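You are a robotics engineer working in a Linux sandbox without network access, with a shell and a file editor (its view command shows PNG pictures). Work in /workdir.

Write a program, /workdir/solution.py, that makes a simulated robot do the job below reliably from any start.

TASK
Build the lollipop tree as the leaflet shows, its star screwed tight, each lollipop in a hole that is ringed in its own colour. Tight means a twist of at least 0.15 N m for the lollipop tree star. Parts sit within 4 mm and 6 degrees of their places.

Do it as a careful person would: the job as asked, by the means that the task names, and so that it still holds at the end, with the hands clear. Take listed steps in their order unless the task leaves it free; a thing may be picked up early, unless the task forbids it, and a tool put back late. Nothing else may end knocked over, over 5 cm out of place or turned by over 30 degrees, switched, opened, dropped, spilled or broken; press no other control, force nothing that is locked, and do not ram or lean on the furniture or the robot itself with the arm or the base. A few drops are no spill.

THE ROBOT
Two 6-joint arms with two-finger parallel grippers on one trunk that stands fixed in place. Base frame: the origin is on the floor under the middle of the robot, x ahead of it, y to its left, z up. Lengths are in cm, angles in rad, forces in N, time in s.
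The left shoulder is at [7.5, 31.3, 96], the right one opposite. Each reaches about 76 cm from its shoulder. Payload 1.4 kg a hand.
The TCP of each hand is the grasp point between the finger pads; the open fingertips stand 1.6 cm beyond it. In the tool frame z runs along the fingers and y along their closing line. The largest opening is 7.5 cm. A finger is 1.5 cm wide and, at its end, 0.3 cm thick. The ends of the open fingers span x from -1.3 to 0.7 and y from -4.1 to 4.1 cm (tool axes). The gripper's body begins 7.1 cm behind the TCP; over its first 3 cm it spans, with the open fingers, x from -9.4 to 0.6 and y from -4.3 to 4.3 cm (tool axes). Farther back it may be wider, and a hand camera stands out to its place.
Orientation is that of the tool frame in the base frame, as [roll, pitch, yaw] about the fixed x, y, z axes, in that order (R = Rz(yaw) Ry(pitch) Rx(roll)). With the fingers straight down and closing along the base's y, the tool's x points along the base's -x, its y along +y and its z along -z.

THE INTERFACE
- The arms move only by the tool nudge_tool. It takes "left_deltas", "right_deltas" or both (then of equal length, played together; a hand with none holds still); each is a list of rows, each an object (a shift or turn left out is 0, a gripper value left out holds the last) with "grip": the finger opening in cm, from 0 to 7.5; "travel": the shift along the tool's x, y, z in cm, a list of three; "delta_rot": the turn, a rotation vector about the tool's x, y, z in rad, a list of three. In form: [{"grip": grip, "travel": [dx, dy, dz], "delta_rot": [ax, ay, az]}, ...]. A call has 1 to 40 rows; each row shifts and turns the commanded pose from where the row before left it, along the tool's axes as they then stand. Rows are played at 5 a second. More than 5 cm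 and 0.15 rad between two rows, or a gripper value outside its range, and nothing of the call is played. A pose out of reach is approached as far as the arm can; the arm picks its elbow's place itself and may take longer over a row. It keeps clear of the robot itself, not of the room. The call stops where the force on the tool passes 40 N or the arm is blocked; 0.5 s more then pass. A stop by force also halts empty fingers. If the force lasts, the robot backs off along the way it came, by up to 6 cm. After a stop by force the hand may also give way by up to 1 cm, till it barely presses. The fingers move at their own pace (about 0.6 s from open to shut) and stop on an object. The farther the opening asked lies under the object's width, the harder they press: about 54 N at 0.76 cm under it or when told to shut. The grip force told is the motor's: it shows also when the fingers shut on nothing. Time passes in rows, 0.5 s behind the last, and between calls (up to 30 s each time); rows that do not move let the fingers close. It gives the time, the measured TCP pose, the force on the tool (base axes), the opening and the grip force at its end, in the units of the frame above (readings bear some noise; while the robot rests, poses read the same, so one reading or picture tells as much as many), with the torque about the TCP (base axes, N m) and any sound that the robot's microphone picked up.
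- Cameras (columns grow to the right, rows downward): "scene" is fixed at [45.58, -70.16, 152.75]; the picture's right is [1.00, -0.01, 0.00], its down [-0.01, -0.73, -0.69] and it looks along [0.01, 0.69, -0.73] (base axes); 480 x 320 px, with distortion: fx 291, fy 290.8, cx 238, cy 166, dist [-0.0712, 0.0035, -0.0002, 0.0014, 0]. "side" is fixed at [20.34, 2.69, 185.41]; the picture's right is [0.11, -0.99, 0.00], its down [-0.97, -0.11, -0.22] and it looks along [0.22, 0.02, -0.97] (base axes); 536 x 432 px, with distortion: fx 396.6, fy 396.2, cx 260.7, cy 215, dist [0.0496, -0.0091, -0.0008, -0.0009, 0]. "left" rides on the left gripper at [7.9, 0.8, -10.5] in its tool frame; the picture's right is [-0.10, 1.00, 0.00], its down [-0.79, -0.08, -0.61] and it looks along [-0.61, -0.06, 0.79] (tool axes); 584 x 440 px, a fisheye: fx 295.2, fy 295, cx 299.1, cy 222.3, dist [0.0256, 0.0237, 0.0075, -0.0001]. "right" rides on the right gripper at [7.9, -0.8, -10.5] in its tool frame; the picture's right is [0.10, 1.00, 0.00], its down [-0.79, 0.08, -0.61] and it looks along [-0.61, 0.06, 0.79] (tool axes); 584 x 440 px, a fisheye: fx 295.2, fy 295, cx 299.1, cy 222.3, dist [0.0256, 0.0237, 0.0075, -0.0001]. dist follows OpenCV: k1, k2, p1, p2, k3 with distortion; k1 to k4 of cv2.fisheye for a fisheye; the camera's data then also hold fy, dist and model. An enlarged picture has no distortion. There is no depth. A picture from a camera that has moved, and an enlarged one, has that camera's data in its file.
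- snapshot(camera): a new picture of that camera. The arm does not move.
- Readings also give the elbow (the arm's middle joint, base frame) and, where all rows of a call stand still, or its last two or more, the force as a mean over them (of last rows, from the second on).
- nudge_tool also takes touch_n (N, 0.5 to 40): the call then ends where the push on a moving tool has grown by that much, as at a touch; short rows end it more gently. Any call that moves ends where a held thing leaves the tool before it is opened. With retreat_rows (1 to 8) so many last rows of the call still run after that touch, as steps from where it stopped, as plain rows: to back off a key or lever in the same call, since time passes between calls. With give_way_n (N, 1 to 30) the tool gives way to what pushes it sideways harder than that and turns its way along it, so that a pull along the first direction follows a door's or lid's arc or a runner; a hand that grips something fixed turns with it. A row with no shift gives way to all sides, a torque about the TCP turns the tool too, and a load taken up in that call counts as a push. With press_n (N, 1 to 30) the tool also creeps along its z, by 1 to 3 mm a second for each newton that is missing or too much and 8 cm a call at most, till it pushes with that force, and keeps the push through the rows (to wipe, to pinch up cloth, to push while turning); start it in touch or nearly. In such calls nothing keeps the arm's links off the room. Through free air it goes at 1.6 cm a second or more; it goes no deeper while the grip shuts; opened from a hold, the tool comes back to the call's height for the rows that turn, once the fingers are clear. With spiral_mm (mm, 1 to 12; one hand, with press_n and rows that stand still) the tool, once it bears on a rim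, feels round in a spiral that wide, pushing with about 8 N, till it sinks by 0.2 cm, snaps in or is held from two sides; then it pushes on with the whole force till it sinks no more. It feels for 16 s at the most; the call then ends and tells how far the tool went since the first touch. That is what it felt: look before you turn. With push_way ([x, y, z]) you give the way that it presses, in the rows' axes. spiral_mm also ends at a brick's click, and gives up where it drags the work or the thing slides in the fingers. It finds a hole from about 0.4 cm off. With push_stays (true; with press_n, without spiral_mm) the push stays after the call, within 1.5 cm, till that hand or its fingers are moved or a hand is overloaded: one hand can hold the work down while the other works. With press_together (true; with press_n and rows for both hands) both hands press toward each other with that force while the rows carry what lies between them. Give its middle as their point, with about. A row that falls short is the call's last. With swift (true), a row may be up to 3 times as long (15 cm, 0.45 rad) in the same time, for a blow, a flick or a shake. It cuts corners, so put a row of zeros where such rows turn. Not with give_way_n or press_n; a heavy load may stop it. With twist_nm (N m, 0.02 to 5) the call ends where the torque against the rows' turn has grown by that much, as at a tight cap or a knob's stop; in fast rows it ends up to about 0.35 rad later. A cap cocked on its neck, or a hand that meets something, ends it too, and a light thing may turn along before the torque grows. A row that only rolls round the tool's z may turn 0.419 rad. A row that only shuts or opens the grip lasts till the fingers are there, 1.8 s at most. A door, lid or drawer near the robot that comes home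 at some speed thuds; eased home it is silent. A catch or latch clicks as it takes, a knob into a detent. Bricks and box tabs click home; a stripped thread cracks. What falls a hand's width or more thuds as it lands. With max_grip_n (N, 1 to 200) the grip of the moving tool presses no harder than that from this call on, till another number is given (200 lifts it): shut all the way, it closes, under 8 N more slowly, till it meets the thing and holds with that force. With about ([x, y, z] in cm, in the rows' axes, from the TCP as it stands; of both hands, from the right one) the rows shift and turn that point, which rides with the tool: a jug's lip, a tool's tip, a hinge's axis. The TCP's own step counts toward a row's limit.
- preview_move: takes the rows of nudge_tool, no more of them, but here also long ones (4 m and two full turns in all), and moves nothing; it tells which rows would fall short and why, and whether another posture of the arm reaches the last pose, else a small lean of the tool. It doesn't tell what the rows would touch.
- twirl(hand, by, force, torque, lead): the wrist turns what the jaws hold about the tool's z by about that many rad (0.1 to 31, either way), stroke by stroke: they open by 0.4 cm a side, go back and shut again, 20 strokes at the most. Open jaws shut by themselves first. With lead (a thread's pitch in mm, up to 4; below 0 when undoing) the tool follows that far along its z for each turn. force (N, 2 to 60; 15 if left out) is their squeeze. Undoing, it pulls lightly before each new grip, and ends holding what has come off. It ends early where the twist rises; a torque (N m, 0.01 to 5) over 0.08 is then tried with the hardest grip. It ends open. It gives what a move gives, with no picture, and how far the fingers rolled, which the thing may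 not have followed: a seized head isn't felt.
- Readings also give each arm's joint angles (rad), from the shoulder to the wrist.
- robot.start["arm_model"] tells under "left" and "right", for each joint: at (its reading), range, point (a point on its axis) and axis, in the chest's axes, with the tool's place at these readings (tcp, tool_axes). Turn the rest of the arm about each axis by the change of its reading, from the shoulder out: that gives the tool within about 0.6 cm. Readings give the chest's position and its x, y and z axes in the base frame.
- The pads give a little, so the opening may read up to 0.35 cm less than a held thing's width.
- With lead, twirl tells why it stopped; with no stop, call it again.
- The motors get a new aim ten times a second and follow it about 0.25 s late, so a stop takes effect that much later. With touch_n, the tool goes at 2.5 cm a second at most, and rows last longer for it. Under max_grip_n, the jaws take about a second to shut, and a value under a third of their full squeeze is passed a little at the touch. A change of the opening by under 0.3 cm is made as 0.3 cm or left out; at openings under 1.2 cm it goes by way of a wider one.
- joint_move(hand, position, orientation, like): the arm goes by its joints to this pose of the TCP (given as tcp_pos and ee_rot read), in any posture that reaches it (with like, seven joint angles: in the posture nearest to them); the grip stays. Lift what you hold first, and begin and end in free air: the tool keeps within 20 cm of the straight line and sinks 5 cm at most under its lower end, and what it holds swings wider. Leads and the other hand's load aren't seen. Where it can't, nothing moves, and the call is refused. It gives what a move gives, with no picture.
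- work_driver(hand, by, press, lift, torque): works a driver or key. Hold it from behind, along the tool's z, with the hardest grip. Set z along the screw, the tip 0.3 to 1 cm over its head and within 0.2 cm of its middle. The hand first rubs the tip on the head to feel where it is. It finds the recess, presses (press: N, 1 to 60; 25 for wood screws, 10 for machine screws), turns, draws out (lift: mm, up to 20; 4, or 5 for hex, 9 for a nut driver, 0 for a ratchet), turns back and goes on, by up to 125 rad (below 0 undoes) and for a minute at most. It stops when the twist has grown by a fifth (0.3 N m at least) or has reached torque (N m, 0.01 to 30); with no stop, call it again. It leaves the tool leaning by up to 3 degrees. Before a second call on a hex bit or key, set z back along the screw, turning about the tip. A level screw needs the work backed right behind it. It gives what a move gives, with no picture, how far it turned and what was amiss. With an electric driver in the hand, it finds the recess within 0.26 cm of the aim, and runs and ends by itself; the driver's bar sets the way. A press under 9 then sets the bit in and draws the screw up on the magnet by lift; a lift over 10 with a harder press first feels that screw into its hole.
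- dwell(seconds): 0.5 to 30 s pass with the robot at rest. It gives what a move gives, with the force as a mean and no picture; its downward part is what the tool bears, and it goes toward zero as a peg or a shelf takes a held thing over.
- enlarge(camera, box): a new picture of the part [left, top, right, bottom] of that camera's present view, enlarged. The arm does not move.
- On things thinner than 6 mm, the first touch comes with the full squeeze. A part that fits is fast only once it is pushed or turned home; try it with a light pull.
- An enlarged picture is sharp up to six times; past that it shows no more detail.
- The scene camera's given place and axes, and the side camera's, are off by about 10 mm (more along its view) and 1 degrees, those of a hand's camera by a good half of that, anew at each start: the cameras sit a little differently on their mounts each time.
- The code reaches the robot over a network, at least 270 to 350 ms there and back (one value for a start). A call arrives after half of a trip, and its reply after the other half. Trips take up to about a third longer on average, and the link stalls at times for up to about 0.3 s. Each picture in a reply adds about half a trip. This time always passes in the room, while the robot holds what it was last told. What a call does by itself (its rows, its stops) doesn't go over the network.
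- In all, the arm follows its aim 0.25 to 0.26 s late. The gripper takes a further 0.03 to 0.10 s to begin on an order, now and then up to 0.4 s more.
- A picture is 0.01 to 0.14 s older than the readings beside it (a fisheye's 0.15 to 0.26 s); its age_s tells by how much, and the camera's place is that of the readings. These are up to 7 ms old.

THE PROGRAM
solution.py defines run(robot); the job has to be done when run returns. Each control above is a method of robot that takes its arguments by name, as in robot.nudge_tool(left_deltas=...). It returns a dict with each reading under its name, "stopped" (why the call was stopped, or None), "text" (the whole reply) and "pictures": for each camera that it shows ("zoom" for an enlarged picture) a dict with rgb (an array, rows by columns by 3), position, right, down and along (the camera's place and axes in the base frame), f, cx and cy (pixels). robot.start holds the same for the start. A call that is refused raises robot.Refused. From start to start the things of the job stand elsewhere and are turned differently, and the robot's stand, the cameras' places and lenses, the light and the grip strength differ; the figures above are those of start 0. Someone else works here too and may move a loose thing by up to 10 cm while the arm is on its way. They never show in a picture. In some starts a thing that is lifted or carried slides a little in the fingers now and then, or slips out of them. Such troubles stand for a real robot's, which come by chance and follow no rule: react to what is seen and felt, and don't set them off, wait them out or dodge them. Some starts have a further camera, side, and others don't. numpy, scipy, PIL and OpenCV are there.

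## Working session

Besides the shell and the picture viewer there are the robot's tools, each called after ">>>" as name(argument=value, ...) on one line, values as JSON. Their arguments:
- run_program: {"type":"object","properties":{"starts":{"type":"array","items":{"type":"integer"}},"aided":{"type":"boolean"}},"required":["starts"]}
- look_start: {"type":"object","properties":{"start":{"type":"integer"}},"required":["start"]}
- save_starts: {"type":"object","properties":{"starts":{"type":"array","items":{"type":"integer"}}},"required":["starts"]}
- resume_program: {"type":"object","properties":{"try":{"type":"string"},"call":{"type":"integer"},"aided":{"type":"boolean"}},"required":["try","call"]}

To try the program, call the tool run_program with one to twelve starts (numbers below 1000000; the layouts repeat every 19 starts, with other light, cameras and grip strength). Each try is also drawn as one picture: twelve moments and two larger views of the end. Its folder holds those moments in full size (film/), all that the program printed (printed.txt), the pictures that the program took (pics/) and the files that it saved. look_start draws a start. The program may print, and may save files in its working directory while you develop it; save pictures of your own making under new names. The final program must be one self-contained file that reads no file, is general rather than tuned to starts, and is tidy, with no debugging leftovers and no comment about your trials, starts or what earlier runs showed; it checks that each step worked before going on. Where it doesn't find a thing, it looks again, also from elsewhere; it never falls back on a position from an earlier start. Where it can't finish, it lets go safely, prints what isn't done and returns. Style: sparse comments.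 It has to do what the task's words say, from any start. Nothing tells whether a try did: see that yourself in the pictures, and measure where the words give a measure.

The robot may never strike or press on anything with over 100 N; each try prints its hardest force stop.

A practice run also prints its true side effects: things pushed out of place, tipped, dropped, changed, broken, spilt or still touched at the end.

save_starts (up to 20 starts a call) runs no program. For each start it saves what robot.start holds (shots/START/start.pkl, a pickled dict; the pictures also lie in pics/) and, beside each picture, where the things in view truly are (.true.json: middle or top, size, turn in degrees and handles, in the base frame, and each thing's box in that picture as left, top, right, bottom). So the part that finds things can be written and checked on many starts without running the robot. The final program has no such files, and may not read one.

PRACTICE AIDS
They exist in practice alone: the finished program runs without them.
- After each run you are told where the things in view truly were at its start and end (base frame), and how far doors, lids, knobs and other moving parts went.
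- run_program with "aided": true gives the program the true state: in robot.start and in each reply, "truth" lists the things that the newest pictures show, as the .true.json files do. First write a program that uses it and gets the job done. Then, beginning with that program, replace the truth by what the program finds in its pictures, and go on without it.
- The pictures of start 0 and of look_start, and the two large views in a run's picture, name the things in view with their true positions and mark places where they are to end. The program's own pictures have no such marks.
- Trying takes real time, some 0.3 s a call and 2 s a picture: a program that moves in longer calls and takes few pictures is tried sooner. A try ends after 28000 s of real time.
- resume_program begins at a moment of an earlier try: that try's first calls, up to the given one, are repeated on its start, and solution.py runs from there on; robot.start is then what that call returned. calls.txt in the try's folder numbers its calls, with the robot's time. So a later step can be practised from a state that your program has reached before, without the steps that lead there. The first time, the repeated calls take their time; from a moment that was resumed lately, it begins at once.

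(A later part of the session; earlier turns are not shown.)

```bash
cd /workdir; cat dev/p1*.py dev/dbg*.py dev/p3*.py dev/p4*.py
```

```text
"""Builds the lollipop tree with two arms, guided by the hand cameras. Lengths are in cm."""
import itertools

import cv2
import numpy as np
from scipy import ndimage
from scipy.optimize import least_squares
from scipy.spatial.distance import cdist
from scipy.spatial.transform import Rotation

PI = np.pi
X, Y, Z = np.eye(3)


class Trouble(Exception):
    """A step did not work."""


# ---------------------------------------------------------------- geometry

def norm(v):
    return np.linalg.norm(v, axis=-1)


def unit(v):
    return np.asarray(v, float) / (norm(v)[..., None] + 1e-12)


def pose(p=(0, 0, 0), R=np.eye(3)):
    p = np.asarray(p, float)
    T = np.zeros(np.broadcast_shapes(p.shape[:-1], R.shape[:-2]) + (4, 4))
    T[..., :3, :3], T[..., :3, 3], T[..., 3, 3] = R, p, 1
    return T


def turn(axis, angle=1.0):
    v = np.asarray(angle, float)[..., None] * axis
    return pose(R=Rotation.from_rotvec(v.reshape(-1, 3)).as_matrix().reshape(v.shape[:-1] + (3, 3)))


def rotvec(T):
    return Rotation.from_matrix(T[..., :3, :3]).as_rotvec()


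def twist(x):
    return pose(x[..., :3]) @ turn(x[..., 3:6])


def inv(T):
    R = np.swapaxes(T[..., :3, :3], -1, -2)
    return pose(-(R @ T[..., :3, 3:])[..., 0], R)


def at(T):
    return T[..., :3, 3]


def axis(T, k=2):
    return T[..., :3, k]


def carry(T, points):
    return np.asarray(points, float) @ np.swapaxes(T[..., :3, :3], -1, -2) + at(T)[..., None, :]


def frame(p, z, x=(0.9, 0.31, 0.17)):
    z = unit(z)
    y = unit(np.cross(z, x))
    return pose(p, np.stack(np.broadcast_arrays(np.cross(y, z), y, z), -1))


def angle(a, b):
    return np.arccos(np.clip(np.sum(unit(a) * unit(b), -1), -1, 1))


def wrap(a, period=2 * PI):
    return (a + period / 2) % period - period / 2


def grid(*values):
    return [g.ravel() for g in np.meshgrid(*values, indexing='ij')]


def circle(n, radius=1.0, z=0.0, start=0.0):
    a = start + np.arange(n) * 2 * PI / n
    return np.c_[radius * np.cos(a), radius * np.sin(a), np.full(n, z)]


def tube(radius, z0, z1, n=32):
    return np.r_[circle(n, radius, z0), circle(n, radius, z1)]


def brick(xs, ys, zs):
    return np.array(list(itertools.product(xs, ys, zs)), float)


def beads(a, b, r0, r1, n):
    """A row of n spheres (x, y, z, radius) from a to b."""
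    return np.linspace([*a, r0], [*b, r1], n)


def spheres(T, local):
    moved = carry(T, local[:, :3])
    return np.concatenate([moved, np.broadcast_to(local[:, 3:], moved.shape[:-1] + (1,))], -1)


def directions(n):
    k = np.arange(n) + 0.5
    z = 1 - 2 * k / n
    return np.c_[np.sqrt(1 - z * z) * np.cos(2.39996 * k), np.sqrt(1 - z * z) * np.sin(2.39996 * k), z]


# ---------------------------------------------------------------- kinematics

UPPER, FORE, WRIST, HAND = 26.4, (24.5, 0, 6.0), 7.4, (4.4, 0, 16.63)
LOW = np.array([-2.0, -1.53, 0.04, -1.535, -1.535, -2.059])
HIGH = np.array([2.0, 2.05, 3.05, 1.535, 1.535, 2.059])
BACKLASH = np.array([0.0019, 0, 0, 0, 0.0007, 0.0003])
FINGER = np.vstack([beads((low + r, r, z), (0.65 - r, r, z), r, r, n) for z, low, r, n in (
    (1.45, -0.75, 0.17, 4), (1.0, -1.15, 0.21, 4), (0.5, -1.55, 0.25, 4), (-0.1, -2.05, 0.31, 4),
    (-0.9, -2.7, 0.46, 4), (-1.9, -3.6, 0.7, 3), (-3.1, -4.9, 0.95, 3), (-4.5, -6.3, 1.25, 3), (-6, -9.3, 1.35, 5))])
PALM = np.vstack([beads((-8.3, y, -8), (-0.5, y, -8), 1.2, 1.2, n) for y, n in ((-3.2, 5), (-1.1, 2), (1.1, 2), (3.2, 5))]
                 + [beads((-4.4, 0, -10.5), (-4.4, 0, -16.6), 3.7, 3.7, 3), beads((0.5, 0, -11.6), (5.5, 0, -11.6), 1, 1, 3), [[-8.2, 0, -10.2, 1.5]]])


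def hand(width):
    """Spheres that fill the gripper at an opening."""
    finger = FINGER + [0, width / 2, 0, 0]
    return np.vstack([finger, finger * [1, -1, 1, 1], PALM])


def links(q):
    """Frames of upper arm, forearm, wrist, wrist yoke and tool, seen from the shoulder."""
    q = np.moveaxis(q, -1, 0)
    upper = turn(Z, q[0]) @ pose(2 * X) @ turn(Y, q[1])
    fore = upper @ pose(UPPER * Z) @ turn(Y, q[2] - PI / 2)
    wrist = fore @ pose(FORE) @ turn(Y, q[3])
    yoke = wrist @ pose(WRIST * X) @ turn(Z, q[4]) @ turn(Y, PI / 2)
    return upper, fore, wrist, yoke, yoke @ turn(Z, q[5]) @ pose(HAND)


def solve(T):
    """Joint angles for tool poses seen from the shoulder; nan out of reach."""
    w = at(T @ pose(-np.array(HAND)))
    q0 = np.arctan2(w[..., 1], w[..., 0])
    Q = turn(Z, -q0) @ T
    z = axis(Q)
    q4, pitch = np.arcsin(np.clip(z[..., 1], -1, 1)), np.arctan2(-z[..., 2], z[..., 0])
    M = inv(turn(Y, pitch) @ turn(Z, q4) @ turn(Y, PI / 2)) @ Q
    r, h = norm(w[..., :2]) - 2 - WRIST * np.cos(pitch), w[..., 2] + WRIST * np.sin(pitch)
    d = np.hypot(r, h)
    c = (UPPER ** 2 + d ** 2 - np.dot(FORE, FORE)) / (2 * UPPER * d)
    q1 = np.arctan2(r, h) - np.arccos(np.where(np.abs(c) < 1, c, np.nan))
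    slope = np.arctan2(UPPER * np.cos(q1) - h, r - UPPER * np.sin(q1)) + np.arctan2(FORE[2], FORE[0])
    return np.stack([q0, q1, slope - q1 + PI / 2, pitch - slope, q4, np.arctan2(M[..., 1, 0], M[..., 0, 0])], -1)


def leeway(q):
    return np.nan_to_num(np.minimum(q - LOW, HIGH - q), nan=-1).min(-1)


# ---------------------------------------------------------------- pictures

def camera_pose(picture):
    R = np.array([picture['right'], picture['down'], picture['along']], float).T
    return pose(picture['position'], Rotation.from_matrix(R).as_matrix())


class View:
    """A hand camera's picture with the joint angles it was taken at."""

    def __init__(self, arm, picture):
        self.arm, self.width, self.rgb = arm, arm.width, picture['rgb']
        self.f = np.array([picture['f'], picture.get('fy', picture['f'])])
        self.c = np.array([picture['cx'], picture['cy']])
        self.k = picture['dist'] if picture.get('model') == 'fisheye' else None
        self.q = arm.read_joints(camera_pose(picture) @ inv(arm.mount)) + arm.slack
        self.cache, self.others = {}, np.zeros((0, 4))
        self.place()

    def place(self):
        self.tool = self.arm.fk(self.q)
        self.T = self.tool @ self.arm.eye

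    def bend(self, t):
        return t * np.polyval([*self.k[::-1], 1], t * t)

    def pixel(self, c):
        if self.k is None:
            return c[..., :2] / np.maximum(c[..., 2:], 1e-3) * self.f + self.c
        r = norm(c[..., :2]) + 1e-9
        return c[..., :2] * (self.bend(np.arctan2(r, c[..., 2])) / r)[..., None] * self.f + self.c

    def project(self, points):
        return self.pixel((np.asarray(points, float) - at(self.T)) @ self.T[:3, :3])

    def sight(self, px):
        xy = (np.asarray(px, float) - self.c) / self.f
        if self.k is None:
            return unit(np.concatenate([xy, np.ones_like(xy[..., :1])], -1))
        table = np.linspace(0, 1.6, 800)
        t = np.interp(norm(xy), self.bend(table), table)[..., None]
        return np.concatenate([unit(xy) * np.sin(t), np.cos(t)], -1)

    def ray(self, px):
        return self.sight(px) @ self.T[:3, :3].T

    def on_level(self, px, z):
        d = self.ray(px)
        return at(self.T) + d * ((z - self.T[2, 3]) / np.minimum(d[..., 2:], -1e-3))

    def sample(self, image, px, outside=0.0):
        px = np.asarray(px, np.float32)
        flat = px.reshape(-1, 2)
        padded = np.resize(flat, (len(flat) // 1024 + 1, 1024, 2))
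        out = cv2.remap(image, padded, None, cv2.INTER_LINEAR, borderValue=(outside,) * 4)
        return out.reshape((-1,) + image.shape[2:])[:len(flat)].reshape(px.shape[:-1] + image.shape[2:])

    def kept(self, key, make):
        if key not in self.cache:
            self.cache[key] = np.asarray(make(), np.float32)
        return self.cache[key]

    @property
    def smooth(self):
        return self.kept('smooth', lambda: cv2.GaussianBlur(self.rgb.astype(np.float32), (0, 0), 0.7) + 2)

    @property
    def tone(self):
        """Red-blue and green-magenta log chroma and log brightness, relative to the base's white."""
        mix = np.array([[1, 0, -1], [-0.5, 1, -0.5], [1 / 3, 1 / 3, 1 / 3]]).T
        return self.kept('tone', lambda: np.log(self.smooth / self.arm.white) @ mix)
import pickle, time, os, io, types
np.set_printoptions(precision=2, suppress=True, linewidth=170)
CALLS = [0]
OFF = os.environ.get('OFF')
def LOG(*a):
    a = [round(float(x), 2) if isinstance(x, (float, np.floating)) else x for x in a]
    if OFF: print(*a)
    else:
        with open('log.txt', 'a') as f: print(CALLS[0], *a, file=f)
_G = globals()
class _P(pickle.Pickler):
    def persistent_id(self, o):
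        if type(o).__name__ in ('Robot', 'Spy'): return 'robot'
        if isinstance(o, type) and _G.get(o.__name__) is o and o.__module__ == __name__: return 'class:' + o.__name__
        if isinstance(o, dict) and 'smooth' in o: return 'cache'
class _U(pickle.Unpickler):
    robot = None
    def persistent_load(self, k):
        return self.robot if k == 'robot' else {} if k == 'cache' else _G[k[6:]]
def SAVE(name, obj):
    if OFF: return
    with open(name + '.pkl', 'wb') as f: _P(f).dump(obj)
def LOAD(path, robot=None):
    u = _U(open(path, 'rb')); u.robot = robot
    return u.load()
class Spy:
    def __init__(self, robot):
        self.r = robot; self.start = robot.start; self.Refused = robot.Refused; self.truth = robot.start.get('truth'); self.clock = 0
    def __getattr__(self, name):
        def call(**kw):
            CALLS[0] += 1
            r = getattr(self.r, name)(**kw)
            if r.get('truth'): self.truth = r['truth']
            self.clock = r.get('clock', self.clock); self.last = r
            for k in r:
                if 'sound' in k or 'heard' in k: LOG('   SOUND', k, r[k])
            return r
        return call
KEEP = 1
def SHOT(v, tag, *shapes):
    if OFF: return
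    im = v.rgb.copy(); os.makedirs('dbg', exist_ok=True)
    if KEEP: SAVE(f'dbg/{CALLS[0]:04d}_{tag}', (v, shapes))
    for pieces, T in shapes:
        p, n, px, w = edges(v, pieces, T, .1)
        for a, b in zip(v.project(carry(T, p)), w):
            cv2.circle(im, tuple(int(round(c)) for c in a), 1, (0, 255, 0) if b > .25 else (255, 0, 0), -1)
    cv2.putText(im, f'{CALLS[0]} {tag}', (5, 30), 0, 1, (255, 255, 0), 2)
    os.makedirs('dbg', exist_ok=True); cv2.imwrite(f'dbg/{CALLS[0]:04d}_{tag}.jpg', im[..., ::-1])
def REVIVE(path, robot, cls):
    robot = Spy(robot); t, *rest = LOAD(path, robot); t.__class__ = cls
    for a in t.arms: a.robot = robot; a.read(robot.start)
    for x in t.things: x.pieces = Thing(x.kind, x.T, x.colour if x.kind == 'lollipop' else None).pieces
    return t
def TRUTH(robot, thing):
    L = [x for x in robot.truth or [] if thing.name.split()[0] in x['name']]
    x = min(L, key=lambda x: norm(at(thing.T) - x['centre'])) if L else None
    return x and (x['centre'], x['tilt'], x['yaw'])


# ---------------------------------------------------------------- arms

class Arm:
    def __init__(self, robot, name):
        self.robot, self.name = robot, name
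        start = robot.start
        model = start['arm_model'][name]
        self.shoulder = np.array([*model['point'][0][:2], model['point'][1][2]]) + start['chest position']
        self.side = np.sign(self.shoulder[1])
        self.rest = np.array([0.35 * self.side, -0.45, 1.95, 1.2, 0, 0])
        self.error, self.slack, self.motors = np.zeros(17), np.zeros(6), np.zeros(6)
        self.white = np.full(3, 190.0)
        self.load, self.hold, self.grasp = None, None, None
        self.read(start)
        self.aim = self.motors
        self.mount = inv(self.reading) @ camera_pose(start['pictures'][name])
        self.lens = View(self, start['pictures'][name])

    def read(self, reply):
        self.reading = pose(reply[self.name + '_tcp_pos'], Rotation.from_euler('xyz', reply[self.name + '_ee_rot']).as_matrix())
        before, self.motors = self.motors, self.read_joints(self.reading)
        self.slack = np.clip(self.slack + before - self.motors, -BACKLASH, BACKLASH)
        self.q = self.motors + self.slack
        self.width = reply[self.name + '_grip_width']
        self.force = np.array(reply[self.name + '_ft_force'])
        self.torque = np.array(reply[self.name + '_torque'])
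        self.stopped = reply['stopped']
        if self.load:
            self.load.T = self.T @ inv(self.hold)

    def read_joints(self, T):
        return solve(pose(-self.shoulder) @ T)

    @property
    def root(self):
        return pose(self.shoulder) @ twist(np.r_[self.error[12:], 0])

    def links(self, q):
        return self.root @ np.array(links(q + self.error[:6]))

    def fk(self, q):
        return self.links(q)[-1]

    def ik(self, T):
        return solve(inv(self.root) @ T) - self.error[:6]

    @property
    def T(self):
        return self.fk(self.q)

    @property
    def eye(self):
        return self.mount @ twist(self.error[6:12])

    def gripper(self, width):
        return np.vstack([hand(width), [*carry(self.eye, [-1.3 * Z])[0], 2.2]])

    def body(self, q, width=None, load=None):
        """Spheres that fill the arm from the elbow on, and whether the hand keeps clear of the arm itself."""
        upper, fore, wrist, yoke, tool = self.links(q)
        limb = np.concatenate([spheres(fore, beads((0, 0, 2), FORE, 5.5, 4.5, 6)), spheres(wrist, beads((0, 0, 0), (4, 0, 0), 4.5, 4, 2))], -2)
        gripper = spheres(tool, self.gripper(self.width if width is None else width))
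        root = spheres(upper, beads((0, 0, -4), UPPER * Z, 7, 5, 6))
        apart = lambda a, b: (norm(a[..., None, :3] - b[..., None, :, :3]) - a[..., None, 3] - b[..., None, :, 3]).min((-1, -2))
        camera, bulk = gripper[..., -1:, :], spheres(tool, np.array([[0, 0, 0, 4], [-4.4, 0, -7, 5.5]]))
        clear = (apart(limb, camera) > 0.6) & (apart(root, np.concatenate([camera, bulk], -2)) > 4)
        parts = [limb, spheres(yoke, beads((-5, 0, 0), (-7.5, 0, 0), 4, 4, 2)), gripper]
        return np.concatenate(parts + ([] if load is None else [spheres(tool, load)]), -2), clear

    def rows(self, start, end, pace):
        """Joint angles and rows that lead the commanded pose straight through joint space."""
        fine = np.linspace(start, end, 25)
        T = links(fine)[-1]
        step = inv(T[:-1]) @ T[1:]
        cost = np.max([norm(at(step)) / 4.5, norm(rotvec(step)) / 0.135, np.abs(np.diff(fine, axis=0)).max(1) / 0.2], 0)
        cost = np.r_[0, np.cumsum(cost + 1e-9)] / pace
        share = np.interp(np.linspace(0, cost[-1], int(cost[-1]) + 2), cost, np.linspace(0, 1, 25))
        q = start + share[:, None] * (end - start)
        T = links(q)[-1]
        return [(a, {'travel': at(s).tolist(), 'delta_rot': rotvec(s).tolist()}) for a, s in zip(q[1:], inv(T[:-1]) @ T[1:])]

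    def play(self, path, pace=1.0, width=None, **options):
        """Follows a path of joint angles at a pace for each leg; False if the robot stopped on the way."""
        steps = [s for a, b, p in zip([self.aim, *path], path, np.broadcast_to(pace, len(path))) for s in self.rows(a, b, p)]
        if width is not None:
            steps[0][1]['grip'] = float(width)
        for k in range(0, len(steps), 40):
            self.read(self.robot.nudge_tool(**{self.name + '_deltas': [row for _, row in steps[k:k + 40]]}, **options))
            self.aim = self.motors if self.stopped else steps[k:k + 40][-1][0]
            if self.stopped:
                LOG('   stop', self.name, self.stopped[:110], at(self.T), self.force)  #D
                return False
        return True

    def slide(self, T, speed=4.0, **options):
        """Leads the tool in a straight line to a pose, at a speed in cm/s."""
        start = self.fk(self.aim)
        way, swing = at(T) - at(start), rotvec(T @ inv(start))
        share = np.linspace(0, 1, int(max(norm(way), 15 * norm(swing)) / (0.2 * speed)) + 2)[1:, None]
        path = self.ik(pose(at(start) + share * way) @ turn(share * swing) @ pose(R=start[:3, :3]))
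        if leeway(path).min() < -0.02:
            raise Trouble(f'the {self.name} arm cannot go straight on')
        return self.play(list(path), **options)

    def settle(self, T, point, within, tries=6):
        """Corrects the aim till a point of the tool is near its place in pose T; gives the offset between aim and T."""
        for _ in range(tries):
            off = (carry(T, [point]) - carry(self.T, [point]))[0]
            if norm(off * [1, 1, 0.6]) < within:
                break
            self.slide(pose(0.6 * off * min(1, 0.6 / norm(off))) @ self.fk(self.aim))
        return pose(at(self.fk(self.aim)) - at(T))

    def grip(self, width, force=200):
        self.read(self.robot.nudge_tool(**{self.name + '_deltas': [{'grip': float(width)}]}, max_grip_n=force))
        return self.width

    def snapshot(self):
        return View(self, self.robot.snapshot(camera=self.name)['pictures'][self.name])

    def zoom(self, points, margin=1.0):
        """An enlarged picture that holds the points with a margin around them."""
        c = carry(inv(self.T @ self.eye), np.reshape(points, (-1, 3)))
        px = self.lens.pixel(c)
        size = np.array(self.lens.rgb.shape[1::-1])
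        half = np.clip(np.ptp(px, axis=0).max() / 2 + margin * self.lens.f[0] / norm(c).min(), 45, size[1] / 2 - 1)
        middle = np.clip((px.min(0) + px.max(0)) / 2, half, size - half)
        box = np.r_[middle - half, middle + half].astype(int).tolist()
        reply = self.robot.enlarge(camera=self.name, box=box)
        return View(self, reply['pictures']['zoom'])


# ---------------------------------------------------------------- obstacles and paths

FAR = 3.0


class Solid:
    """A box or an upright cylinder with half sizes, grown by pad."""

    def __init__(self, T, half, pad=0.0, cylinder=False):
        self.T, self.half, self.pad, self.cylinder = T, np.array(half, float), pad, cylinder

    def moved(self, T):
        return Solid(T @ self.T, self.half, self.pad, self.cylinder)

    def distance(self, points):
        local = np.abs((points - at(self.T)) @ self.T[:3, :3])
        out = np.stack([norm(local[..., :2]), local[..., 2]], -1) - self.half[1:] if self.cylinder else local - self.half
        return norm(np.maximum(out, 0)) + np.minimum(out.max(-1), 0) - self.pad


def block(low, high):
    return Solid(pose(np.add(low, high) / 2), np.subtract(high, low) / 2)


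def drum(radius, z0, z1):
    return Solid(pose((z0 + z1) / 2 * Z), (radius, radius, (z1 - z0) / 2), cylinder=True)


def post(z0, z1):
    return block((-SQUARE / 2, -SQUARE / 2, z0), (SQUARE / 2, SQUARE / 2, z1))


SOLIDS = {
    'lollipop': [Solid(pose(), (0, 0, 0), BALL), drum(STICK, -TIP, 0)],
    'trunk': [drum(1.5, 0, BODY), post(-PEG, SHAFT), drum(0.3, SHAFT, ROD)],
    'tier': [drum(6, 0, DISC), drum(1.65, 0, HUB)],
    'bead': [drum(1.4, 0, BEAD)],
    'star': [drum(1.4, 0, 1.5), drum(2.25, -0.56, 0.56).moved(pose(3.26 * Z) @ turn(X, PI / 2))],
}
FILLING = {
    'lollipop': np.vstack([[0, 0, 0, BALL], beads((0, 0, -1.6), (0, 0, 0.25 - TIP), 0.35, 0.25, 11)]),
    'trunk': np.vstack([beads((0, 0, 1.2), (0, 0, BODY - 1.2), 1.6, 1.6, 6), beads((0, 0, -0.8), (0, 0, SHAFT - 0.8), 0.85, 0.85, 11),
                        beads((0, 0, SHAFT), (0, 0, ROD - 0.3), 0.35, 0.35, 6)]),
    'tier': np.vstack([np.c_[np.r_[circle(24, 5.1, 0.93), circle(12, 3.3, 0.93)], np.full(36, 1.0)], [0, 0, 1.5, 1.65]]),
    'bead': np.c_[tube(0.7, 0.7, BEAD - 0.7, 6), np.full(12, 0.75)],
    'star': np.vstack([np.c_[circle(6, 0.7, 0.75), np.full(6, 0.75)], [[0, 0, 3.26, 1.1]],
                       [[1.7 * np.sin(a), 0, 3.26 + 1.7 * np.cos(a), 0.65] for a in np.arange(5) * 2 * PI / 5]]),
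}


def solids_of(thing, T=None):
    return [s.moved(thing.T if T is None else T) for s in SOLIDS[thing.kind]]


def gaps(balls, solids, others=None):
    """For each sphere, the gap to the nearest solid or other sphere, up to FAR."""
    flat = np.nan_to_num(balls.reshape(-1, 4))
    gap = np.full(len(flat), FAR)
    low, high = (flat[:, :3] - flat[:, 3:] - FAR).T.copy(), (flat[:, :3] + flat[:, 3:] + FAR).T.copy()
    lowest, highest = low.min(1, initial=np.inf), high.max(1, initial=-np.inf)

    def near(a, b):
        if (a > highest).any() or (b < lowest).any():
            return []
        k = np.flatnonzero((low[2] < b[2]) & (low[1] < b[1]) & (high[1] > a[1]))
        return k[(low[0, k] < b[0]) & (high[0, k] > a[0]) & (high[2, k] > a[2])]

    for solid in solids:
        extent = np.abs(solid.T[:3, :3]) @ solid.half + solid.pad
        k = near(at(solid.T) - extent, at(solid.T) + extent)
        if len(k):
            gap[k] = np.minimum(gap[k], solid.distance(flat[k, :3]) - flat[k, 3])
    for group in [] if others is None else np.array_split(others, len(others) // 12 + 1):
        k = near((group[:, :3] - group[:, 3:]).min(0), (group[:, :3] + group[:, 3:]).max(0))
        if len(k):
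            gap[k] = np.minimum(gap[k], (cdist(flat[k, :3], group[:, :3]) - group[:, 3]).min(1) - flat[k, 3])
    return gap.reshape(balls.shape[:-1])


class Room:
    """The two arms among the things and fixtures that are known."""

    def __init__(self, robot):
        self.arms = [Arm(robot, 'left'), Arm(robot, 'right')]
        self.random = np.random.default_rng(0)
        level = self.arms[0].shoulder[2]
        self.stand = [block((-30, -46, level - 16), (18.5, 46, level - 6)), block((-12, -7, level - 6), (6, 7, level + 90))]
        self.fixtures, self.things = [], []

    def other(self, arm):
        return self.arms[arm is self.arms[0]]

    def solids(self, skip=()):
        return self.stand + self.fixtures + [s for t in self.things if not t.holder and t not in skip for s in solids_of(t)]

    def carried(self, arm):
        return spheres(inv(arm.hold), FILLING[arm.load.kind]) if arm.load else None

    def clearance(self, arm, q, width=None, skip=(), load='as held', alone=False):
        """The smallest gap around the arm at joint angles q; negative where they can't be taken."""
        q = np.asarray(q)
        gap = np.full(q.shape[:-1], -9.0)
        valid = leeway(q) > 0
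        body, clear = arm.body(q[valid].reshape(-1, 6), width, self.carried(arm) if isinstance(load, str) else load)
        other = self.other(arm)
        others = None if alone else other.body(other.q, load=None if other.load in skip else self.carried(other))[0]
        gap[valid] = np.where(clear, gaps(body, self.solids(skip), others).min(-1), -1)
        return gap

    def route(self, arm, goal, width=None, margin=1.5):
        """Joint angles that lead to the goal with room to spare, or None."""
        width = max(arm.width, width or 0)
        ends = np.array([arm.q, goal])
        tight = self.clearance(arm, ends, width) - 0.15
        marks = lambda q: carry(arm.fk(q), [[0, 0, 1], [9, 0, -11], [-9, 0, -7]])

        def free(a, b):
            a, b = np.broadcast_arrays(np.atleast_2d(a), np.atleast_2d(b))
            good = np.ones(len(a), bool)
            count = int(np.abs(b - a).max() / 0.035) + 3
            for offset in range(3):
                if good.any():
                    q = a[good] + (b - a)[good] * np.linspace(0, 1, count)[offset::3, None, None]
                    away = norm(marks(q)[..., None, :, :] - marks(ends)).max(-1)
                    good[good] = (self.clearance(arm, q, width) > np.minimum((tight + 0.15 * away).min(-1), margin)).all(0)
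            return good

        if free(*ends)[0]:
            return [goal]
        length = lambda a, b: np.abs(b - a).max(-1) + 0.3 * norm(b - a)
        for scatter in (0.2, 0.4, 0.8):
            via = ends[0] + self.random.random((150, 1)) * (goal - ends[0]) + self.random.normal(0, scatter, (150, 6)) * [0.6, 0.6, 0.6, 1, 1, 1.5]
            raised = [arm.ik(pose([dx, 0, dz]) @ arm.fk(q)) for q in ends for dx in (0, -6) for dz in (4, 9, 15)]
            via = np.vstack([via, *raised, arm.rest])
            via = via[(self.clearance(arm, via, width) > margin) & (leeway(via) > 0.03)]
            via = via[np.argsort(length(ends[0], via) + length(via, goal))][:60]
            first, last = [], []
            for batch in np.array_split(via, len(via) // 10 + 1) if len(via) else []:
                a, b = free(ends[0], batch), free(batch, goal)
                if (a & b).any():
                    return [batch[a & b][0], goal]
                first, last = first + list(batch[a]), last + list(batch[b])
            if first and last:
                pairs = np.array(sorted(itertools.product(first, last), key=lambda p: length(ends[0], p[0]) + length(*p) + length(p[1], goal))[:30])
                good = free(pairs[:, 0], pairs[:, 1])
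                if good.any():
                    return [*pairs[good][0], goal]
        return None

    def go(self, arm, goal, width=None):
        if not self.reach(arm, goal, width):
            raise Trouble(f'the {arm.name} arm finds no way')

    def reach(self, arm, goal, width=None):
        for attempt in range(3):
            path = self.route(arm, goal, width)
            if path is None and attempt == 0:
                self.park(self.other(arm), strict=False)
                continue
            if path is None:
                break
            ease = path[-1] + ([arm.q, *path][-2] - path[-1]) * min(0.5, 0.05 / (np.abs([arm.q, *path][-2] - path[-1]).max() + 1e-6))
            if arm.play([*path[:-1], ease, path[-1]], [1.0] * len(path) + [0.35], width):
                off = norm(at(arm.T) - at(arm.fk(arm.aim)))
                LOG('   go', arm.name, len(path), at(arm.T), 'off', off) if off > 0.5 else 0  #D
                arm.aim = arm.aim + (arm.motors - arm.aim) * (1 if off > 1.2 else 0.2)
                return off < 2.5
        return False

    def park(self, arm, strict=True):
        if np.abs(arm.q - arm.rest).max() > 0.1:
            path = self.route(arm, arm.rest)
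            if not (path and arm.play(path)) and strict:
                raise Trouble(f'the {arm.name} arm cannot withdraw')

    def lookouts(self, arm, targets, near, far, count=1500, width=7.5):
        """Joint angles from which the arm's camera looks down at one of the targets."""
        rays = unit(np.c_[self.random.uniform(-0.7, 1.3, count), self.random.uniform(-1.2, 1.2, count), -np.ones(count)])
        eyes = np.atleast_2d(targets)[np.arange(count) % len(np.atleast_2d(targets))] - rays * self.random.uniform(near, far, (count, 1))
        q = arm.ik(frame(eyes, rays) @ turn(Z, self.random.uniform(-PI, PI, count)) @ turn(X, -0.33) @ inv(arm.eye))
        q = q[leeway(q) > 0.06]
        return q[self.clearance(arm, q, width) > 1.6]

    def look(self, arm):
        view = arm.snapshot()
        other = self.other(arm)
        view.others = other.body(other.q)[0]
        return view
```

```bash
cd /workdir; cat dev/p5.py dev/p6.py
```

```text
# ---------------------------------------------------------------- getting to know the table

BASE_HEIGHT, MAT_HEIGHT, RACK_HEIGHT = 2.3, 0.9, 2.3
WANTED = {'trunk': 1, 'tier': 1, 'bead': 1, 'star': 1, 'red': 2, 'orange': 2, 'green': 2, 'blue': 2, 'purple': 2, 'pink': 4}


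def base_solid(T):
    return drum(10.5, -BASE_HEIGHT, 0).moved(T)


def top_view(views, points, ayes, noes, screen=None):
    """Where the views show the first colours rather than the second, leaving out what the screening spheres hide."""
    vote = np.array([(name in ayes) - (name in noes) for name in COLOURS + ['']], np.float32)
    total = np.zeros(points.shape[:-1], np.float32)
    for view in views:
        image = vote[colours(view).astype(int)] * unhidden(view)
        for ball in [] if screen is None else screen[(screen[:, :3] - at(view.T)) @ axis(view.T) > 5]:
            cv2.circle(image, tuple(view.project(ball[:3]).astype(int).tolist()), int(view.f[0] * (ball[3] + 0.25) / norm(ball[:3] - at(view.T))), 0, -1)
        near = points[..., 2] - view.T[2, 3] < -0.5 * norm(points - at(view.T))
        total[near] += view.sample(image, view.project(points[near])) * (-unit(points[near] - at(view.T))[:, 2] - 0.5)
    return ndimage.uniform_filter(total, 3) > 0.15


def level_grid(T, xs, ys, step):
    x, y = np.meshgrid(np.arange(*xs, step), np.arange(*ys, step), indexing='ij')
    return carry(T, np.stack([x, y, 0 * x], -1))


def rectangles(mask, points, least):
    """Pose and half sizes of the rectangle that most of each large patch's rim follows, the largest first."""
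    labels, _ = ndimage.label(mask)
    step = norm(points[1, 0] - points[0, 0])
    area = step ** 2 * np.bincount(labels.ravel())[1:]
    for k in np.argsort(-area)[:(area >= least).sum()]:
        patch = ndimage.binary_fill_holes(labels == k + 1)
        rim = points[patch & ~ndimage.binary_erosion(patch)]
        middle = np.median(points[patch], axis=0)
        half = [step * np.percentile(n[n > 0], 60) / 2 for n in (patch.sum(0), patch.sum(1))]
        place = lambda x: pose(middle + [*x[:2], 0]) @ turn(Z, x[2] / 20)
        x = np.r_[0, 0, 0, half]
        for scale in (1.5, 0.25):
            x = least_squares(lambda x: np.r_[(np.abs(carry(inv(place(x)), rim))[:, :2] - x[3:]).max(1), 0.03 * x[:3]], x, loss='cauchy', f_scale=scale).x
        yield place(x), x[3:] + step / 2


class Table(Room):
    """Finds the base, the fixtures around it and the loose parts."""
    census, base = None, pose()

    def solids(self, skip=()):
        return super().solids(skip) + [base_solid(self.base)]

    def survey(self):
        self.views = []
        level = self.arms[0].shoulder[2]
        self.fixtures = [block((18, -90, 0), (120, 90, level - 3.5))]
        for arm in self.arms:
            self.go(arm, arm.rest, 7.5)
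        self.base = self.search_base(level - 19)
        self.keep_high(15.5)
        for arm in self.arms:
            self.circle_base(arm, 9)
            self.park(arm)
        self.base, rings, self.ring_colours = ring_sights(self.views)
        self.base = calibrate(self.arms, self.base, rings)
        self.keep_high(13.5)
        for arm in self.arms:
            self.cover(arm, level_grid(self.base @ pose([0, 31 * arm.side, 0]), (-17, 17), (-15, 16), 3).reshape(-1, 3), 8, self.views)
            self.park(arm)
        SAVE('survey', (self, getattr(self.arms[0].robot, 'start').get('truth')))  #D
        self.take_stock(rings)

    def keep_high(self, height):
        x, _, z = at(self.base)
        self.fixtures = [block((18, -90, 0), (120, 90, z + height)), block((x + 13, -90, 0), (120, 90, 170))]

    @property
    def floor(self):
        return self.base[2, 3] - BASE_HEIGHT

    def take_stock(self, rings):
        for view in self.views:
            view.place()
        balls = [b for colour in SWEETS for b in [(colour, *b) for b in find_balls(self.views, colour)] if len(b[2]) > 5]
        sights = [(v, k, carry(inv(v.T), [min(round_spots(v, colour), key=lambda p: angle(p - at(v.T), ball - at(v.T)))])[0])
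                  for k, (colour, ball, shown) in enumerate(balls) for v in shown]
        self.map_table()
        inset = np.array([(self.mat_size - np.abs(carry(inv(self.mat), [ball])[0, :2])).min() for _, ball, _ in balls])
        levels = np.where(np.abs(inset) > 0.7, BALL - BASE_HEIGHT - MAT_HEIGHT * (inset < 0), 99)
        self.base = calibrate(self.arms, self.base, rings, sights, levels)
        for view in self.views:
            view.place()
        self.map_table()
        for name in WANTED:
            self.things += self.find(name, self.views)[:WANTED[name]]
        self.map_racks()

    def map_table(self):
        """The mat, the table under it, the leaflet that leans behind it and the corner where the shelf stands."""
        points = level_grid(pose([*self.base[:2, 3], self.floor]), (-30, 30), (-60, 60), 0.4)
        mat = ndimage.binary_opening(top_view(self.views, points, ['mat'], ['table', 'wood', 'white', 'brown']), iterations=2)
        labels = ndimage.label(ndimage.binary_closing(mat, np.ones((3, 7))))[0]
        mat = filled_hull(labels == np.bincount(labels.ravel())[1:].argmax() + 1)
        self.mat, self.mat_size = next(rectangles(mat, points, 0))
        x, y = self.mat_size
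        solids = [block((-x, -y, -3), (x, y, 0)), block((-x - 4, -y - 3, -8), (x + 40, y + 50, -MAT_HEIGHT)),
                  block((x + 1.5, -y - 60, -70), (x + 40, -y - 3, 110)), block((x + 24, -y - 60, -70), (x + 40, y + 50, 110))]
        points = level_grid(self.mat @ pose(-MAT_HEIGHT * Z), (x, x + 10), (-y, y), 0.4)
        for T, (depth, width) in rectangles(top_view(self.views, points, ['white'], ['table', 'wood', 'mat']), points, 40):
            solids.append(block((0, -width - 1, -25), (36, width + 1, 0.5)).moved(inv(self.mat) @ T @ pose(-depth * X) @ turn(Y, -1.1)))
        self.fixtures = [s.moved(self.mat) for s in solids]

    def map_racks(self):
        trunk = np.vstack([np.zeros((0, 4))] + [spheres(t.T, FILLING['trunk']) for t in self.things if t.kind == 'trunk'])
        x, y = self.mat_size - 0.7
        wooden = True
        for height in (0.2, RACK_HEIGHT):
            points = level_grid(self.mat @ pose(height * Z), (-x, x), (-y, y), 0.2)
            wooden &= top_view(self.views, points, ['wood', 'table', 'brown'], ['mat', 'dark', 'steel', 'white', 'yellow'], trunk)
        wooden = ndimage.binary_opening(ndimage.binary_fill_holes(wooden), np.ones((8, 8)))
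        for T, half in rectangles(wooden, points, 17):
            self.fixtures.append(block([*-half, -RACK_HEIGHT], [*half, 0]).moved(T))
            LOG('   rack', at(inv(self.base) @ T), rotvec(inv(self.base) @ T)[2], 2 * half) if OFF == '2' else 0  #D

    def find(self, name, views, around=None):
        """The things of this name that the views show, on the whole table or around a point, the surest first."""
        x, y = self.mat_size
        corners = carry(self.mat, brick([-x - 6, x + 16], [-y - 5, y + 18], [-1, 10]))
        low, high = corners.min(0), corners.max(0)
        if around is not None:
            low, high = np.maximum(low, around - [16, 16, 20]), np.minimum(high, around + [16, 16, 20])
        if name in SWEETS:
            balls = sorted(find_balls(views, name), key=lambda b: -len(b[1]))
            return [lollipop_at(views, name, ball, shown, self.stick_ways(ball)) for ball, shown in balls
                    if (low - [0, 0, 2] < ball).all() and (ball < high).all() and base_solid(self.base).distance(ball) > 0.7]
        if name == 'tier':
            return [t for t in [find_tier(views, self.floor + DISC)] if t]
        if self.census is None or self.census.views is not views:
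            self.census = Census(views, low, high)
        return [t for t in [find_trunk(self.census, self.floor) if name == 'trunk' else find_small(self.census, name)] if t]

    def stick_ways(self, ball):
        ways = directions(4000)
        tips = carry(inv(self.mat), ball + TIP * ways)
        overhang = tips[:, 1] < -self.mat_size[1] - 2
        if ball[2] > self.floor + 5:
            return ways[ways[:, 2] < -0.9]
        return ways[((tips[:, 2] > -MAT_HEIGHT) | overhang) & (ways[:, 2] < 0.75)]

    def search_base(self, level):
        for x, y in (45, 0), (45, 12), (45, -12), (56, 0), (34, 0), (45, 25), (45, -25):
            for arm in self.arms:
                q = self.lookouts(arm, [x, y, level], 34, 40)
                if len(q) and self.reach(arm, q[np.argmax(-axis(arm.fk(q) @ arm.eye)[:, 2] - 0.2 * np.abs(q - arm.q).max(1))]):
                    view = self.look(arm)
                    spot = spot_base(view)
                    if spot:
                        self.views.append(view)
                        return spot[0]
                self.park(arm)
        raise Trouble('the base is not in sight')

    def circle_base(self, arm, count):
        """Takes pictures of the base in postures that differ as much as they can."""
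        self.park(self.other(arm))
        q = self.lookouts(arm, at(self.base), 24, 40, 5000)
        rings = carry(inv(arm.fk(q) @ arm.eye), carry(self.base, BASE_HOLES))
        q = q[(arm.lens.sample(unhidden(arm.lens), arm.lens.pixel(rings)) > 0.5).sum(1) >= 9]
        traits, chosen = q * [2, 1, 1, 1, 1, 0.6], [0]
        while len(chosen) < min(count + 4, len(q)):
            chosen.append(np.argmax(norm(traits[:, None] - traits[chosen]).min(1)))
        todo, spare, good = list(q[chosen[:count]]), list(q[chosen[count:]]), 0
        while todo:
            self.reach(arm, todo.pop(np.argmin(np.abs(np.array(todo) - arm.q).max(1))))
            self.views.append(self.look(arm))
            if spot_base(self.views[-1]):
                good += 1
            elif spare:
                todo.append(spare.pop(0))
        if good < 5:
            raise Trouble(f'the {arm.name} camera cannot make out the base')

    def cover(self, arm, points, count, known):
        """Adds pictures to the known ones that show the points from new directions."""
        def worth(E):
            c = carry(inv(E), points)
            rays = unit(points - at(E)[..., None, :])
            shown = arm.lens.sample(unhidden(arm.lens), arm.lens.pixel(c)) * (c[..., 2] > 0.55 * norm(c))
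            return shown * np.clip((50 - norm(c)) / 20, 0, 1) * np.clip(-2.5 * rays[..., 2] - 1, 0, 1), rays

        q = self.lookouts(arm, self.random.permutation(points), 20, 40, 5000)[:400]
        gain, rays = worth(arm.fk(q) @ arm.eye)
        counted = 0
        for _ in range(min(count, len(q))):
            for view in known[counted:]:
                had, ways = worth(view.T)
                gain = gain * (1 - had * (0.4 + 0.6 * np.exp(-(angle(rays, ways) / 0.4) ** 2)))
            counted = len(known)
            best = np.argmax(gain.sum(1) / (4 + np.abs(q - arm.q).max(1)))
            gain[best] = 0
            if self.reach(arm, q[best], 7.5):
                known.append(self.look(arm))


# ---------------------------------------------------------------- choosing grasps

BACK = 6.0
NEVER = 1e3
NOTCHES = 48


class Grasp:
    """A tool pose in a part's frame that closes on the part's axis at a height, slanted from that axis.

    bother counts against taking the part this way and finish against setting it in place this way."""

    def __init__(self, zone, width, height, slant, depth, roll=0, across=-0.3, skew=0, bother=0.0, finish=NEVER):
        self.zone, self.width, self.bother, self.finish = zone, width, bother, finish
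        self.point = np.array([across, 0, depth])
        self.G = pose(height * Z) @ turn(Z, np.radians(roll)) @ turn(X, np.radians(skew)) @ turn(Y, PI - np.radians(slant)) @ pose(-self.point)

    def follows(self, grasp):
        return self.zone != grasp.zone or self.zone == 'side'


def grasps_of(kind):
    steep = [s * sign for s in range(45, 136, 15) for sign in (1, -1)]
    if kind == 'lollipop':
        upright = itertools.product(range(-10, 41, 10), (-40, -30, -15, 15, 30, 40), [0.9])
        lying = itertools.product((60, 80, 100), (-30, 30), [0.85])
        for slant, skew, depth in [*itertools.product(range(-120, 121, 10), [0], (0.5, 0.85)), *upright, *lying]:
            finish = ((slant - 12) / 30) ** 2 + (skew / 50) ** 2 + (slant < 0) if -10 <= slant <= 50 else NEVER
            yield Grasp('ball', 2.56, 0, slant, depth, across=-0.2, skew=skew, bother=depth, finish=finish)
        for height, slant, depth in itertools.product((3.2, 4.2, 5.2, 6.2), steep, (0.6, 0.95)):
            yield Grasp('stick', 2 * STICK, -height, slant, depth, bother=2 * depth - 1 + 0.2 * abs(height - 4.2) + abs(abs(slant) - 90) / 60)
    if kind == 'trunk':
        for slant in range(-100, 101, 10):
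            yield Grasp('shaft', SQUARE, 9.4, slant, 0.3, finish=((slant - 35) / 30) ** 2 if 0 <= slant <= 70 else NEVER)
        for height, slant, roll, depth in itertools.product((2.5, 4), steep, range(0, 90, 15), (0.3, 0.7)):
            yield Grasp('body', 3.0, height, slant, depth, roll, bother=depth + 0.2 * abs(height - 4) + abs(abs(slant) - 90) / 60)
    if kind == 'tier':
        for slant, roll in itertools.product(range(0, 51, 10), range(0, 90, 10)):
            yield Grasp('hub', 3.3, DISC + 0.1 + 0.5 * np.sin(np.radians(slant)), slant, 1.6, roll, 0.1, finish=((slant - 10) / 20) ** 2)
    if kind == 'bead':
        for slant, height in itertools.product(range(-170, 181, 10), (0.9, 1.3, 1.7)):
            yield Grasp('side', 2.8, height, slant, 0.7, bother=abs(height - 1.5), finish=((slant - 20) / 30) ** 2 if 0 <= slant <= 70 else NEVER)
    if kind == 'star':
        for slant in range(-100, 101, 10):
            yield Grasp('plate', 1.12, 3.5, slant, 0.6, finish=((slant - 30) / 40) ** 2 if 0 <= slant <= 80 else NEVER)
        for slant, roll, depth in itertools.product(steep, range(0, 180, 15), (0.5, 0.9)):
            yield Grasp('hub', 2.75, 0.7, slant, depth, roll, 0, bother=depth + abs(abs(slant) - 90) / 60)


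def suits(grasp, kind):
    """Whether the hand gets there without meeting the rest of the part."""
    solids = [s.moved(np.eye(4)) for s in SOLIDS[kind]]
    path = grasp.G @ pose(-np.arange(0.5, BACK)[:, None] * Z)
    return min(gaps(spheres(grasp.G, hand(grasp.width + 0.12)), solids).min(), gaps(spheres(path, hand(grasp.width + 0.6)), solids).min()) > -0.02


GRASPS = {kind: [g for g in grasps_of(kind) if suits(g, kind)] for kind in SHAPES}
SYMMETRY = {'lollipop': 24, 'trunk': 4, 'tier': 4, 'bead': 24, 'star': 2}
ENTRY = {'lollipop': -TIP, 'trunk': -PEG, 'tier': 0, 'bead': 0, 'star': 0}
SUNK = {'lollipop': 1.5, 'trunk': PEG, 'tier': SHAFT - BODY, 'bead': ROD - BODY - HUB, 'star': 0}
RISE = {'lollipop': 3.0, 'trunk': 3.0, 'tier': 8.0, 'bead': 4.8, 'star': 2.2}


def spins(count):
    return turn(Z, np.arange(count) * 2 * PI / count)


def pinch(gap):
    """The cost of a narrow gap."""
    return np.where(gap > -0.1, 5 * np.exp(-np.maximum(gap, -0.1) / 0.25) + 0.5 * np.exp(-np.abs(gap)), NEVER)


def strain(q):
    """The cost of a posture near the joints' limits or the stretched arm."""
    room = leeway(q)
    return np.where(room > 0.03, 2 * np.exp(-np.abs(room) / 0.08) + 2 * np.exp(-(np.nan_to_num(q[..., 2]) - 0.24).clip(0) / 0.15), NEVER)


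def sweeps(cost):
    """From costs for each notch of a full turn, how many notches the hand can go on clockwise from each."""
    return np.cumprod([np.roll(cost < 2.5, k, -2) for k in range(32)], 0).sum(0) - 1


def padded(balls):
    return balls * [1, 1, 1, 1.25] + [0, 0, 0, 0.12]


def crowding(arm, hold, width, G, widths):
    """The cost of a second hand taking a part at each of G while the first has it in a hold."""
    first = padded(np.vstack([spheres(hold @ pose(-back * Z), arm.gripper(width + 1.2)) for back in (0, 2.5, 5)]))
    gap = np.zeros(len(G))
    for width in set(widths):
        second = spheres(G[widths == width] @ pose(-np.array([0, 3])[:, None, None] * Z), padded(arm.gripper(width + 1.6)))
        gap[widths == width] = gaps(second, [], first).min((0, 2))
    return pinch(gap / 2 - 0.1)


class Planner(Table):
    passing = {}

    def awkwardness(self, kind):
        """For each grasp, how hard it is to hand the part on from it."""
        if kind not in self.passing:
            grasps, costs = GRASPS[kind], []
            for grasp in grasps:
                others = [g for g in grasps if g.follows(grasp)]
                others = self.random.choice([g for g in others if g.finish < 1.5] or others or grasps, 24)
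                G = self.random.choice(spins(SYMMETRY[kind]), 24) @ np.array([g.G for g in others])
                costs.append(np.sort(crowding(self.arms[0], grasp.G, grasp.width, G, np.array([g.width for g in others])))[2])
            self.passing[kind] = 3 + 2 * np.array(costs)
        return self.passing[kind]

    def trial(self, arm, T, stages, skip):
        """The cost of tool poses, each tried in stages: a shift in the room, a step back and an opening."""
        paths = [arm.ik(pose(shift) @ T @ pose(-back * Z)) for shift, back, _ in stages]
        cost = np.max([strain(q) for q in paths], 0)
        gap = np.full(cost.shape, FAR)
        for q, (_, _, width) in zip(paths, stages):
            alive = (cost < NEVER) & (gap > -0.1)
            gap[alive] = np.minimum(gap[alive], self.clearance(arm, q[alive], width, skip, None, alone=True))
        return cost + pinch(gap)

    def settings(self, arm, thing, holds, width, places):
        """Tool poses that set the thing in each place, for each hold and each way round, and their costs."""
        T = np.asarray(places)[:, None, None] @ spins(4 if SYMMETRY[thing.kind] == 4 else NOTCHES)[:, None] @ np.asarray(holds)
        rise, loose = RISE[thing.kind], width + 0.8
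        stages = [(0 * Z, back, loose) for back in (0, 1.5, 3, 5)] + [(z * Z, 0, width) for z in (rise / 2, rise)]
        cost = self.trial(arm, T, stages, [thing])
        alive = cost < NEVER
        entry = carry(T @ inv(np.asarray(holds)), [(ENTRY[thing.kind] + SUNK[thing.kind] + 0.9) * Z])[alive]
        line = entry + (at(T[alive] @ arm.eye)[:, None] + Z - entry) * np.linspace(0.15, 0.9, 12)[:, None]
        cost[alive] += 3 * np.clip(1 - gaps(np.pad(line, ((0, 0), (0, 0), (0, 1))), self.solids([thing])).min(-1) / 0.7, 0, 1)
        if thing.kind == 'star':
            cost += 4 * (1 - sweeps(cost).clip(0, 18) / 18)
        return T, cost

    def outlook(self, thing, places):
        """For each arm and grasp, the cost of getting the thing into a place from there."""
        grasps = GRASPS[thing.kind]
        last = [k for k, g in enumerate(grasps) if g.finish < NEVER]
        costs = {arm: np.full(len(grasps), NEVER) for arm in self.arms}
        for arm in self.arms:
            cost = self.settings(arm, thing, [grasps[k].G for k in last], grasps[last[0]].width, places)[1]
            costs[arm][last] = 1.5 * cost.min((0, 1)) + [grasps[k].finish for k in last]
        passing = np.array([[g.bother if g.follows(held) else NEVER for g in grasps] for held in grasps]) + self.awkwardness(thing.kind)[:, None]
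        for arm in self.arms * 2:
            costs[arm] = np.minimum(costs[arm], (passing + costs[self.other(arm)]).min(1))
        return costs

    def best_pick(self, thing, outlook):
        """Cost, arm, grasp, its pose on the thing and the opening for the best way to pick the thing up."""
        grasps = GRASPS[thing.kind]
        G = spins(SYMMETRY[thing.kind])[:, None] @ np.array([g.G for g in grasps])
        T = thing.T @ G
        widths = np.array([g.width for g in grasps])
        best = (NEVER,)
        for arm, width, spare in itertools.product(self.arms, set(widths), (1.6, 0.8)):
            base = outlook[arm] + [g.bother for g in grasps] + pinch(np.array(spare / 2)) + 0.5 * (1 + axis(T)[..., 2])
            chosen = np.argwhere((widths == width) & (base < best[0]) & (axis(T)[..., 2] < -0.1))
            stages = [(0 * Z, back, width + spare) for back in (0, 1, 2, 3.5)] + [(0 * Z, BACK, 5), (4 * Z, 0, width)]
            if len(chosen):
                cost = base[tuple(chosen.T)] + self.trial(arm, T[tuple(chosen.T)], stages, [thing])
                spin, k = chosen[np.argmin(cost)]
                if cost.min() < best[0]:
                    best = (cost.min(), arm, grasps[k], G[spin, k], width + spare)
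        return best

    def best_meeting(self, giver, outlook):
        """The giver's joint angles, and the taker's grasp with its pose on the thing, for handing the load over."""
        thing, taker = giver.load, self.other(giver)
        grasps = GRASPS[thing.kind]
        G = spins(SYMMETRY[thing.kind])[:, None] @ np.array([g.G for g in grasps])
        cost = np.tile(outlook[taker] + [g.bother if g.follows(giver.grasp) else NEVER for g in grasps], (len(G), 1))
        alive = cost < min(cost.min() + 3, NEVER)
        cost[~alive] = NEVER
        cost[alive] += crowding(giver, giver.hold, giver.width, G[alive], np.array([g.width for g in grasps])[alive.nonzero()[1]])
        options = np.argwhere(cost < min(cost.min() + 2.5, NEVER))
        if not len(options):
            raise Trouble(f'the {thing.name} cannot be handed over')

        count = 30000
        spots = carry(self.mat, self.random.uniform([-8, -24, 7], [12, 24, 26], (count, 3)))
        tools = pose(spots, Rotation.from_quat(self.random.normal(size=(count, 4))).as_matrix())
        q = giver.ik(tools)
        keep = np.flatnonzero((strain(q) < 1) & (axis(tools)[:, 2] < 0.3))[:1500]
        keep = keep[self.clearance(giver, q[keep], alone=True) > 2.5]
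        pairs = np.repeat(keep, 60)
        spin, k = options[self.random.integers(len(options), size=len(pairs))].T
        T = tools[pairs] @ inv(giver.hold) @ G[spin, k]
        total = (cost[spin, k] + strain(q[pairs]) + strain(taker.ik(T)) + 0.08 * (spots[pairs, 2] - self.floor)
                 + 0.3 * np.abs(q[pairs] - giver.q).max(1) + 1.0 * (norm(spots[pairs, :2] - self.base[:2, 3]) < 13))
        LOG('   meeting', len(options), cost.min(), len(keep), (total < NEVER).sum(), total.min()) if OFF == '2' else 0  #D
        for n in np.argsort(total)[:min(400, (total < NEVER).sum())]:
            path = taker.ik(T[n] @ pose(-np.array([0, 3, BACK])[:, None] * Z))
            away = giver.ik(tools[pairs[n]] @ pose(-np.array([0, 5])[:, None] * Z))
            if strain(np.r_[path, away]).max() < 1.5 and self.clearance(giver, away, alone=True).min() > 2:
                if self.clearance(taker, path, 5, alone=True).min() > 2 and self.apart(giver, away, taker, path, grasps[k[n]].width + 1.6):
                    return q[pairs[n]], grasps[k[n]], G[spin[n], k[n]]
        raise Trouble(f'the hands find no place to pass the {thing.name}')

    @staticmethod
    def apart(giver, away, taker, path, width):
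        first, second = giver.body(away)[0].reshape(-1, 4), taker.body(path, width)[0].reshape(-1, 4)
        return gaps(padded(first), [], padded(second)).min() > 0
```

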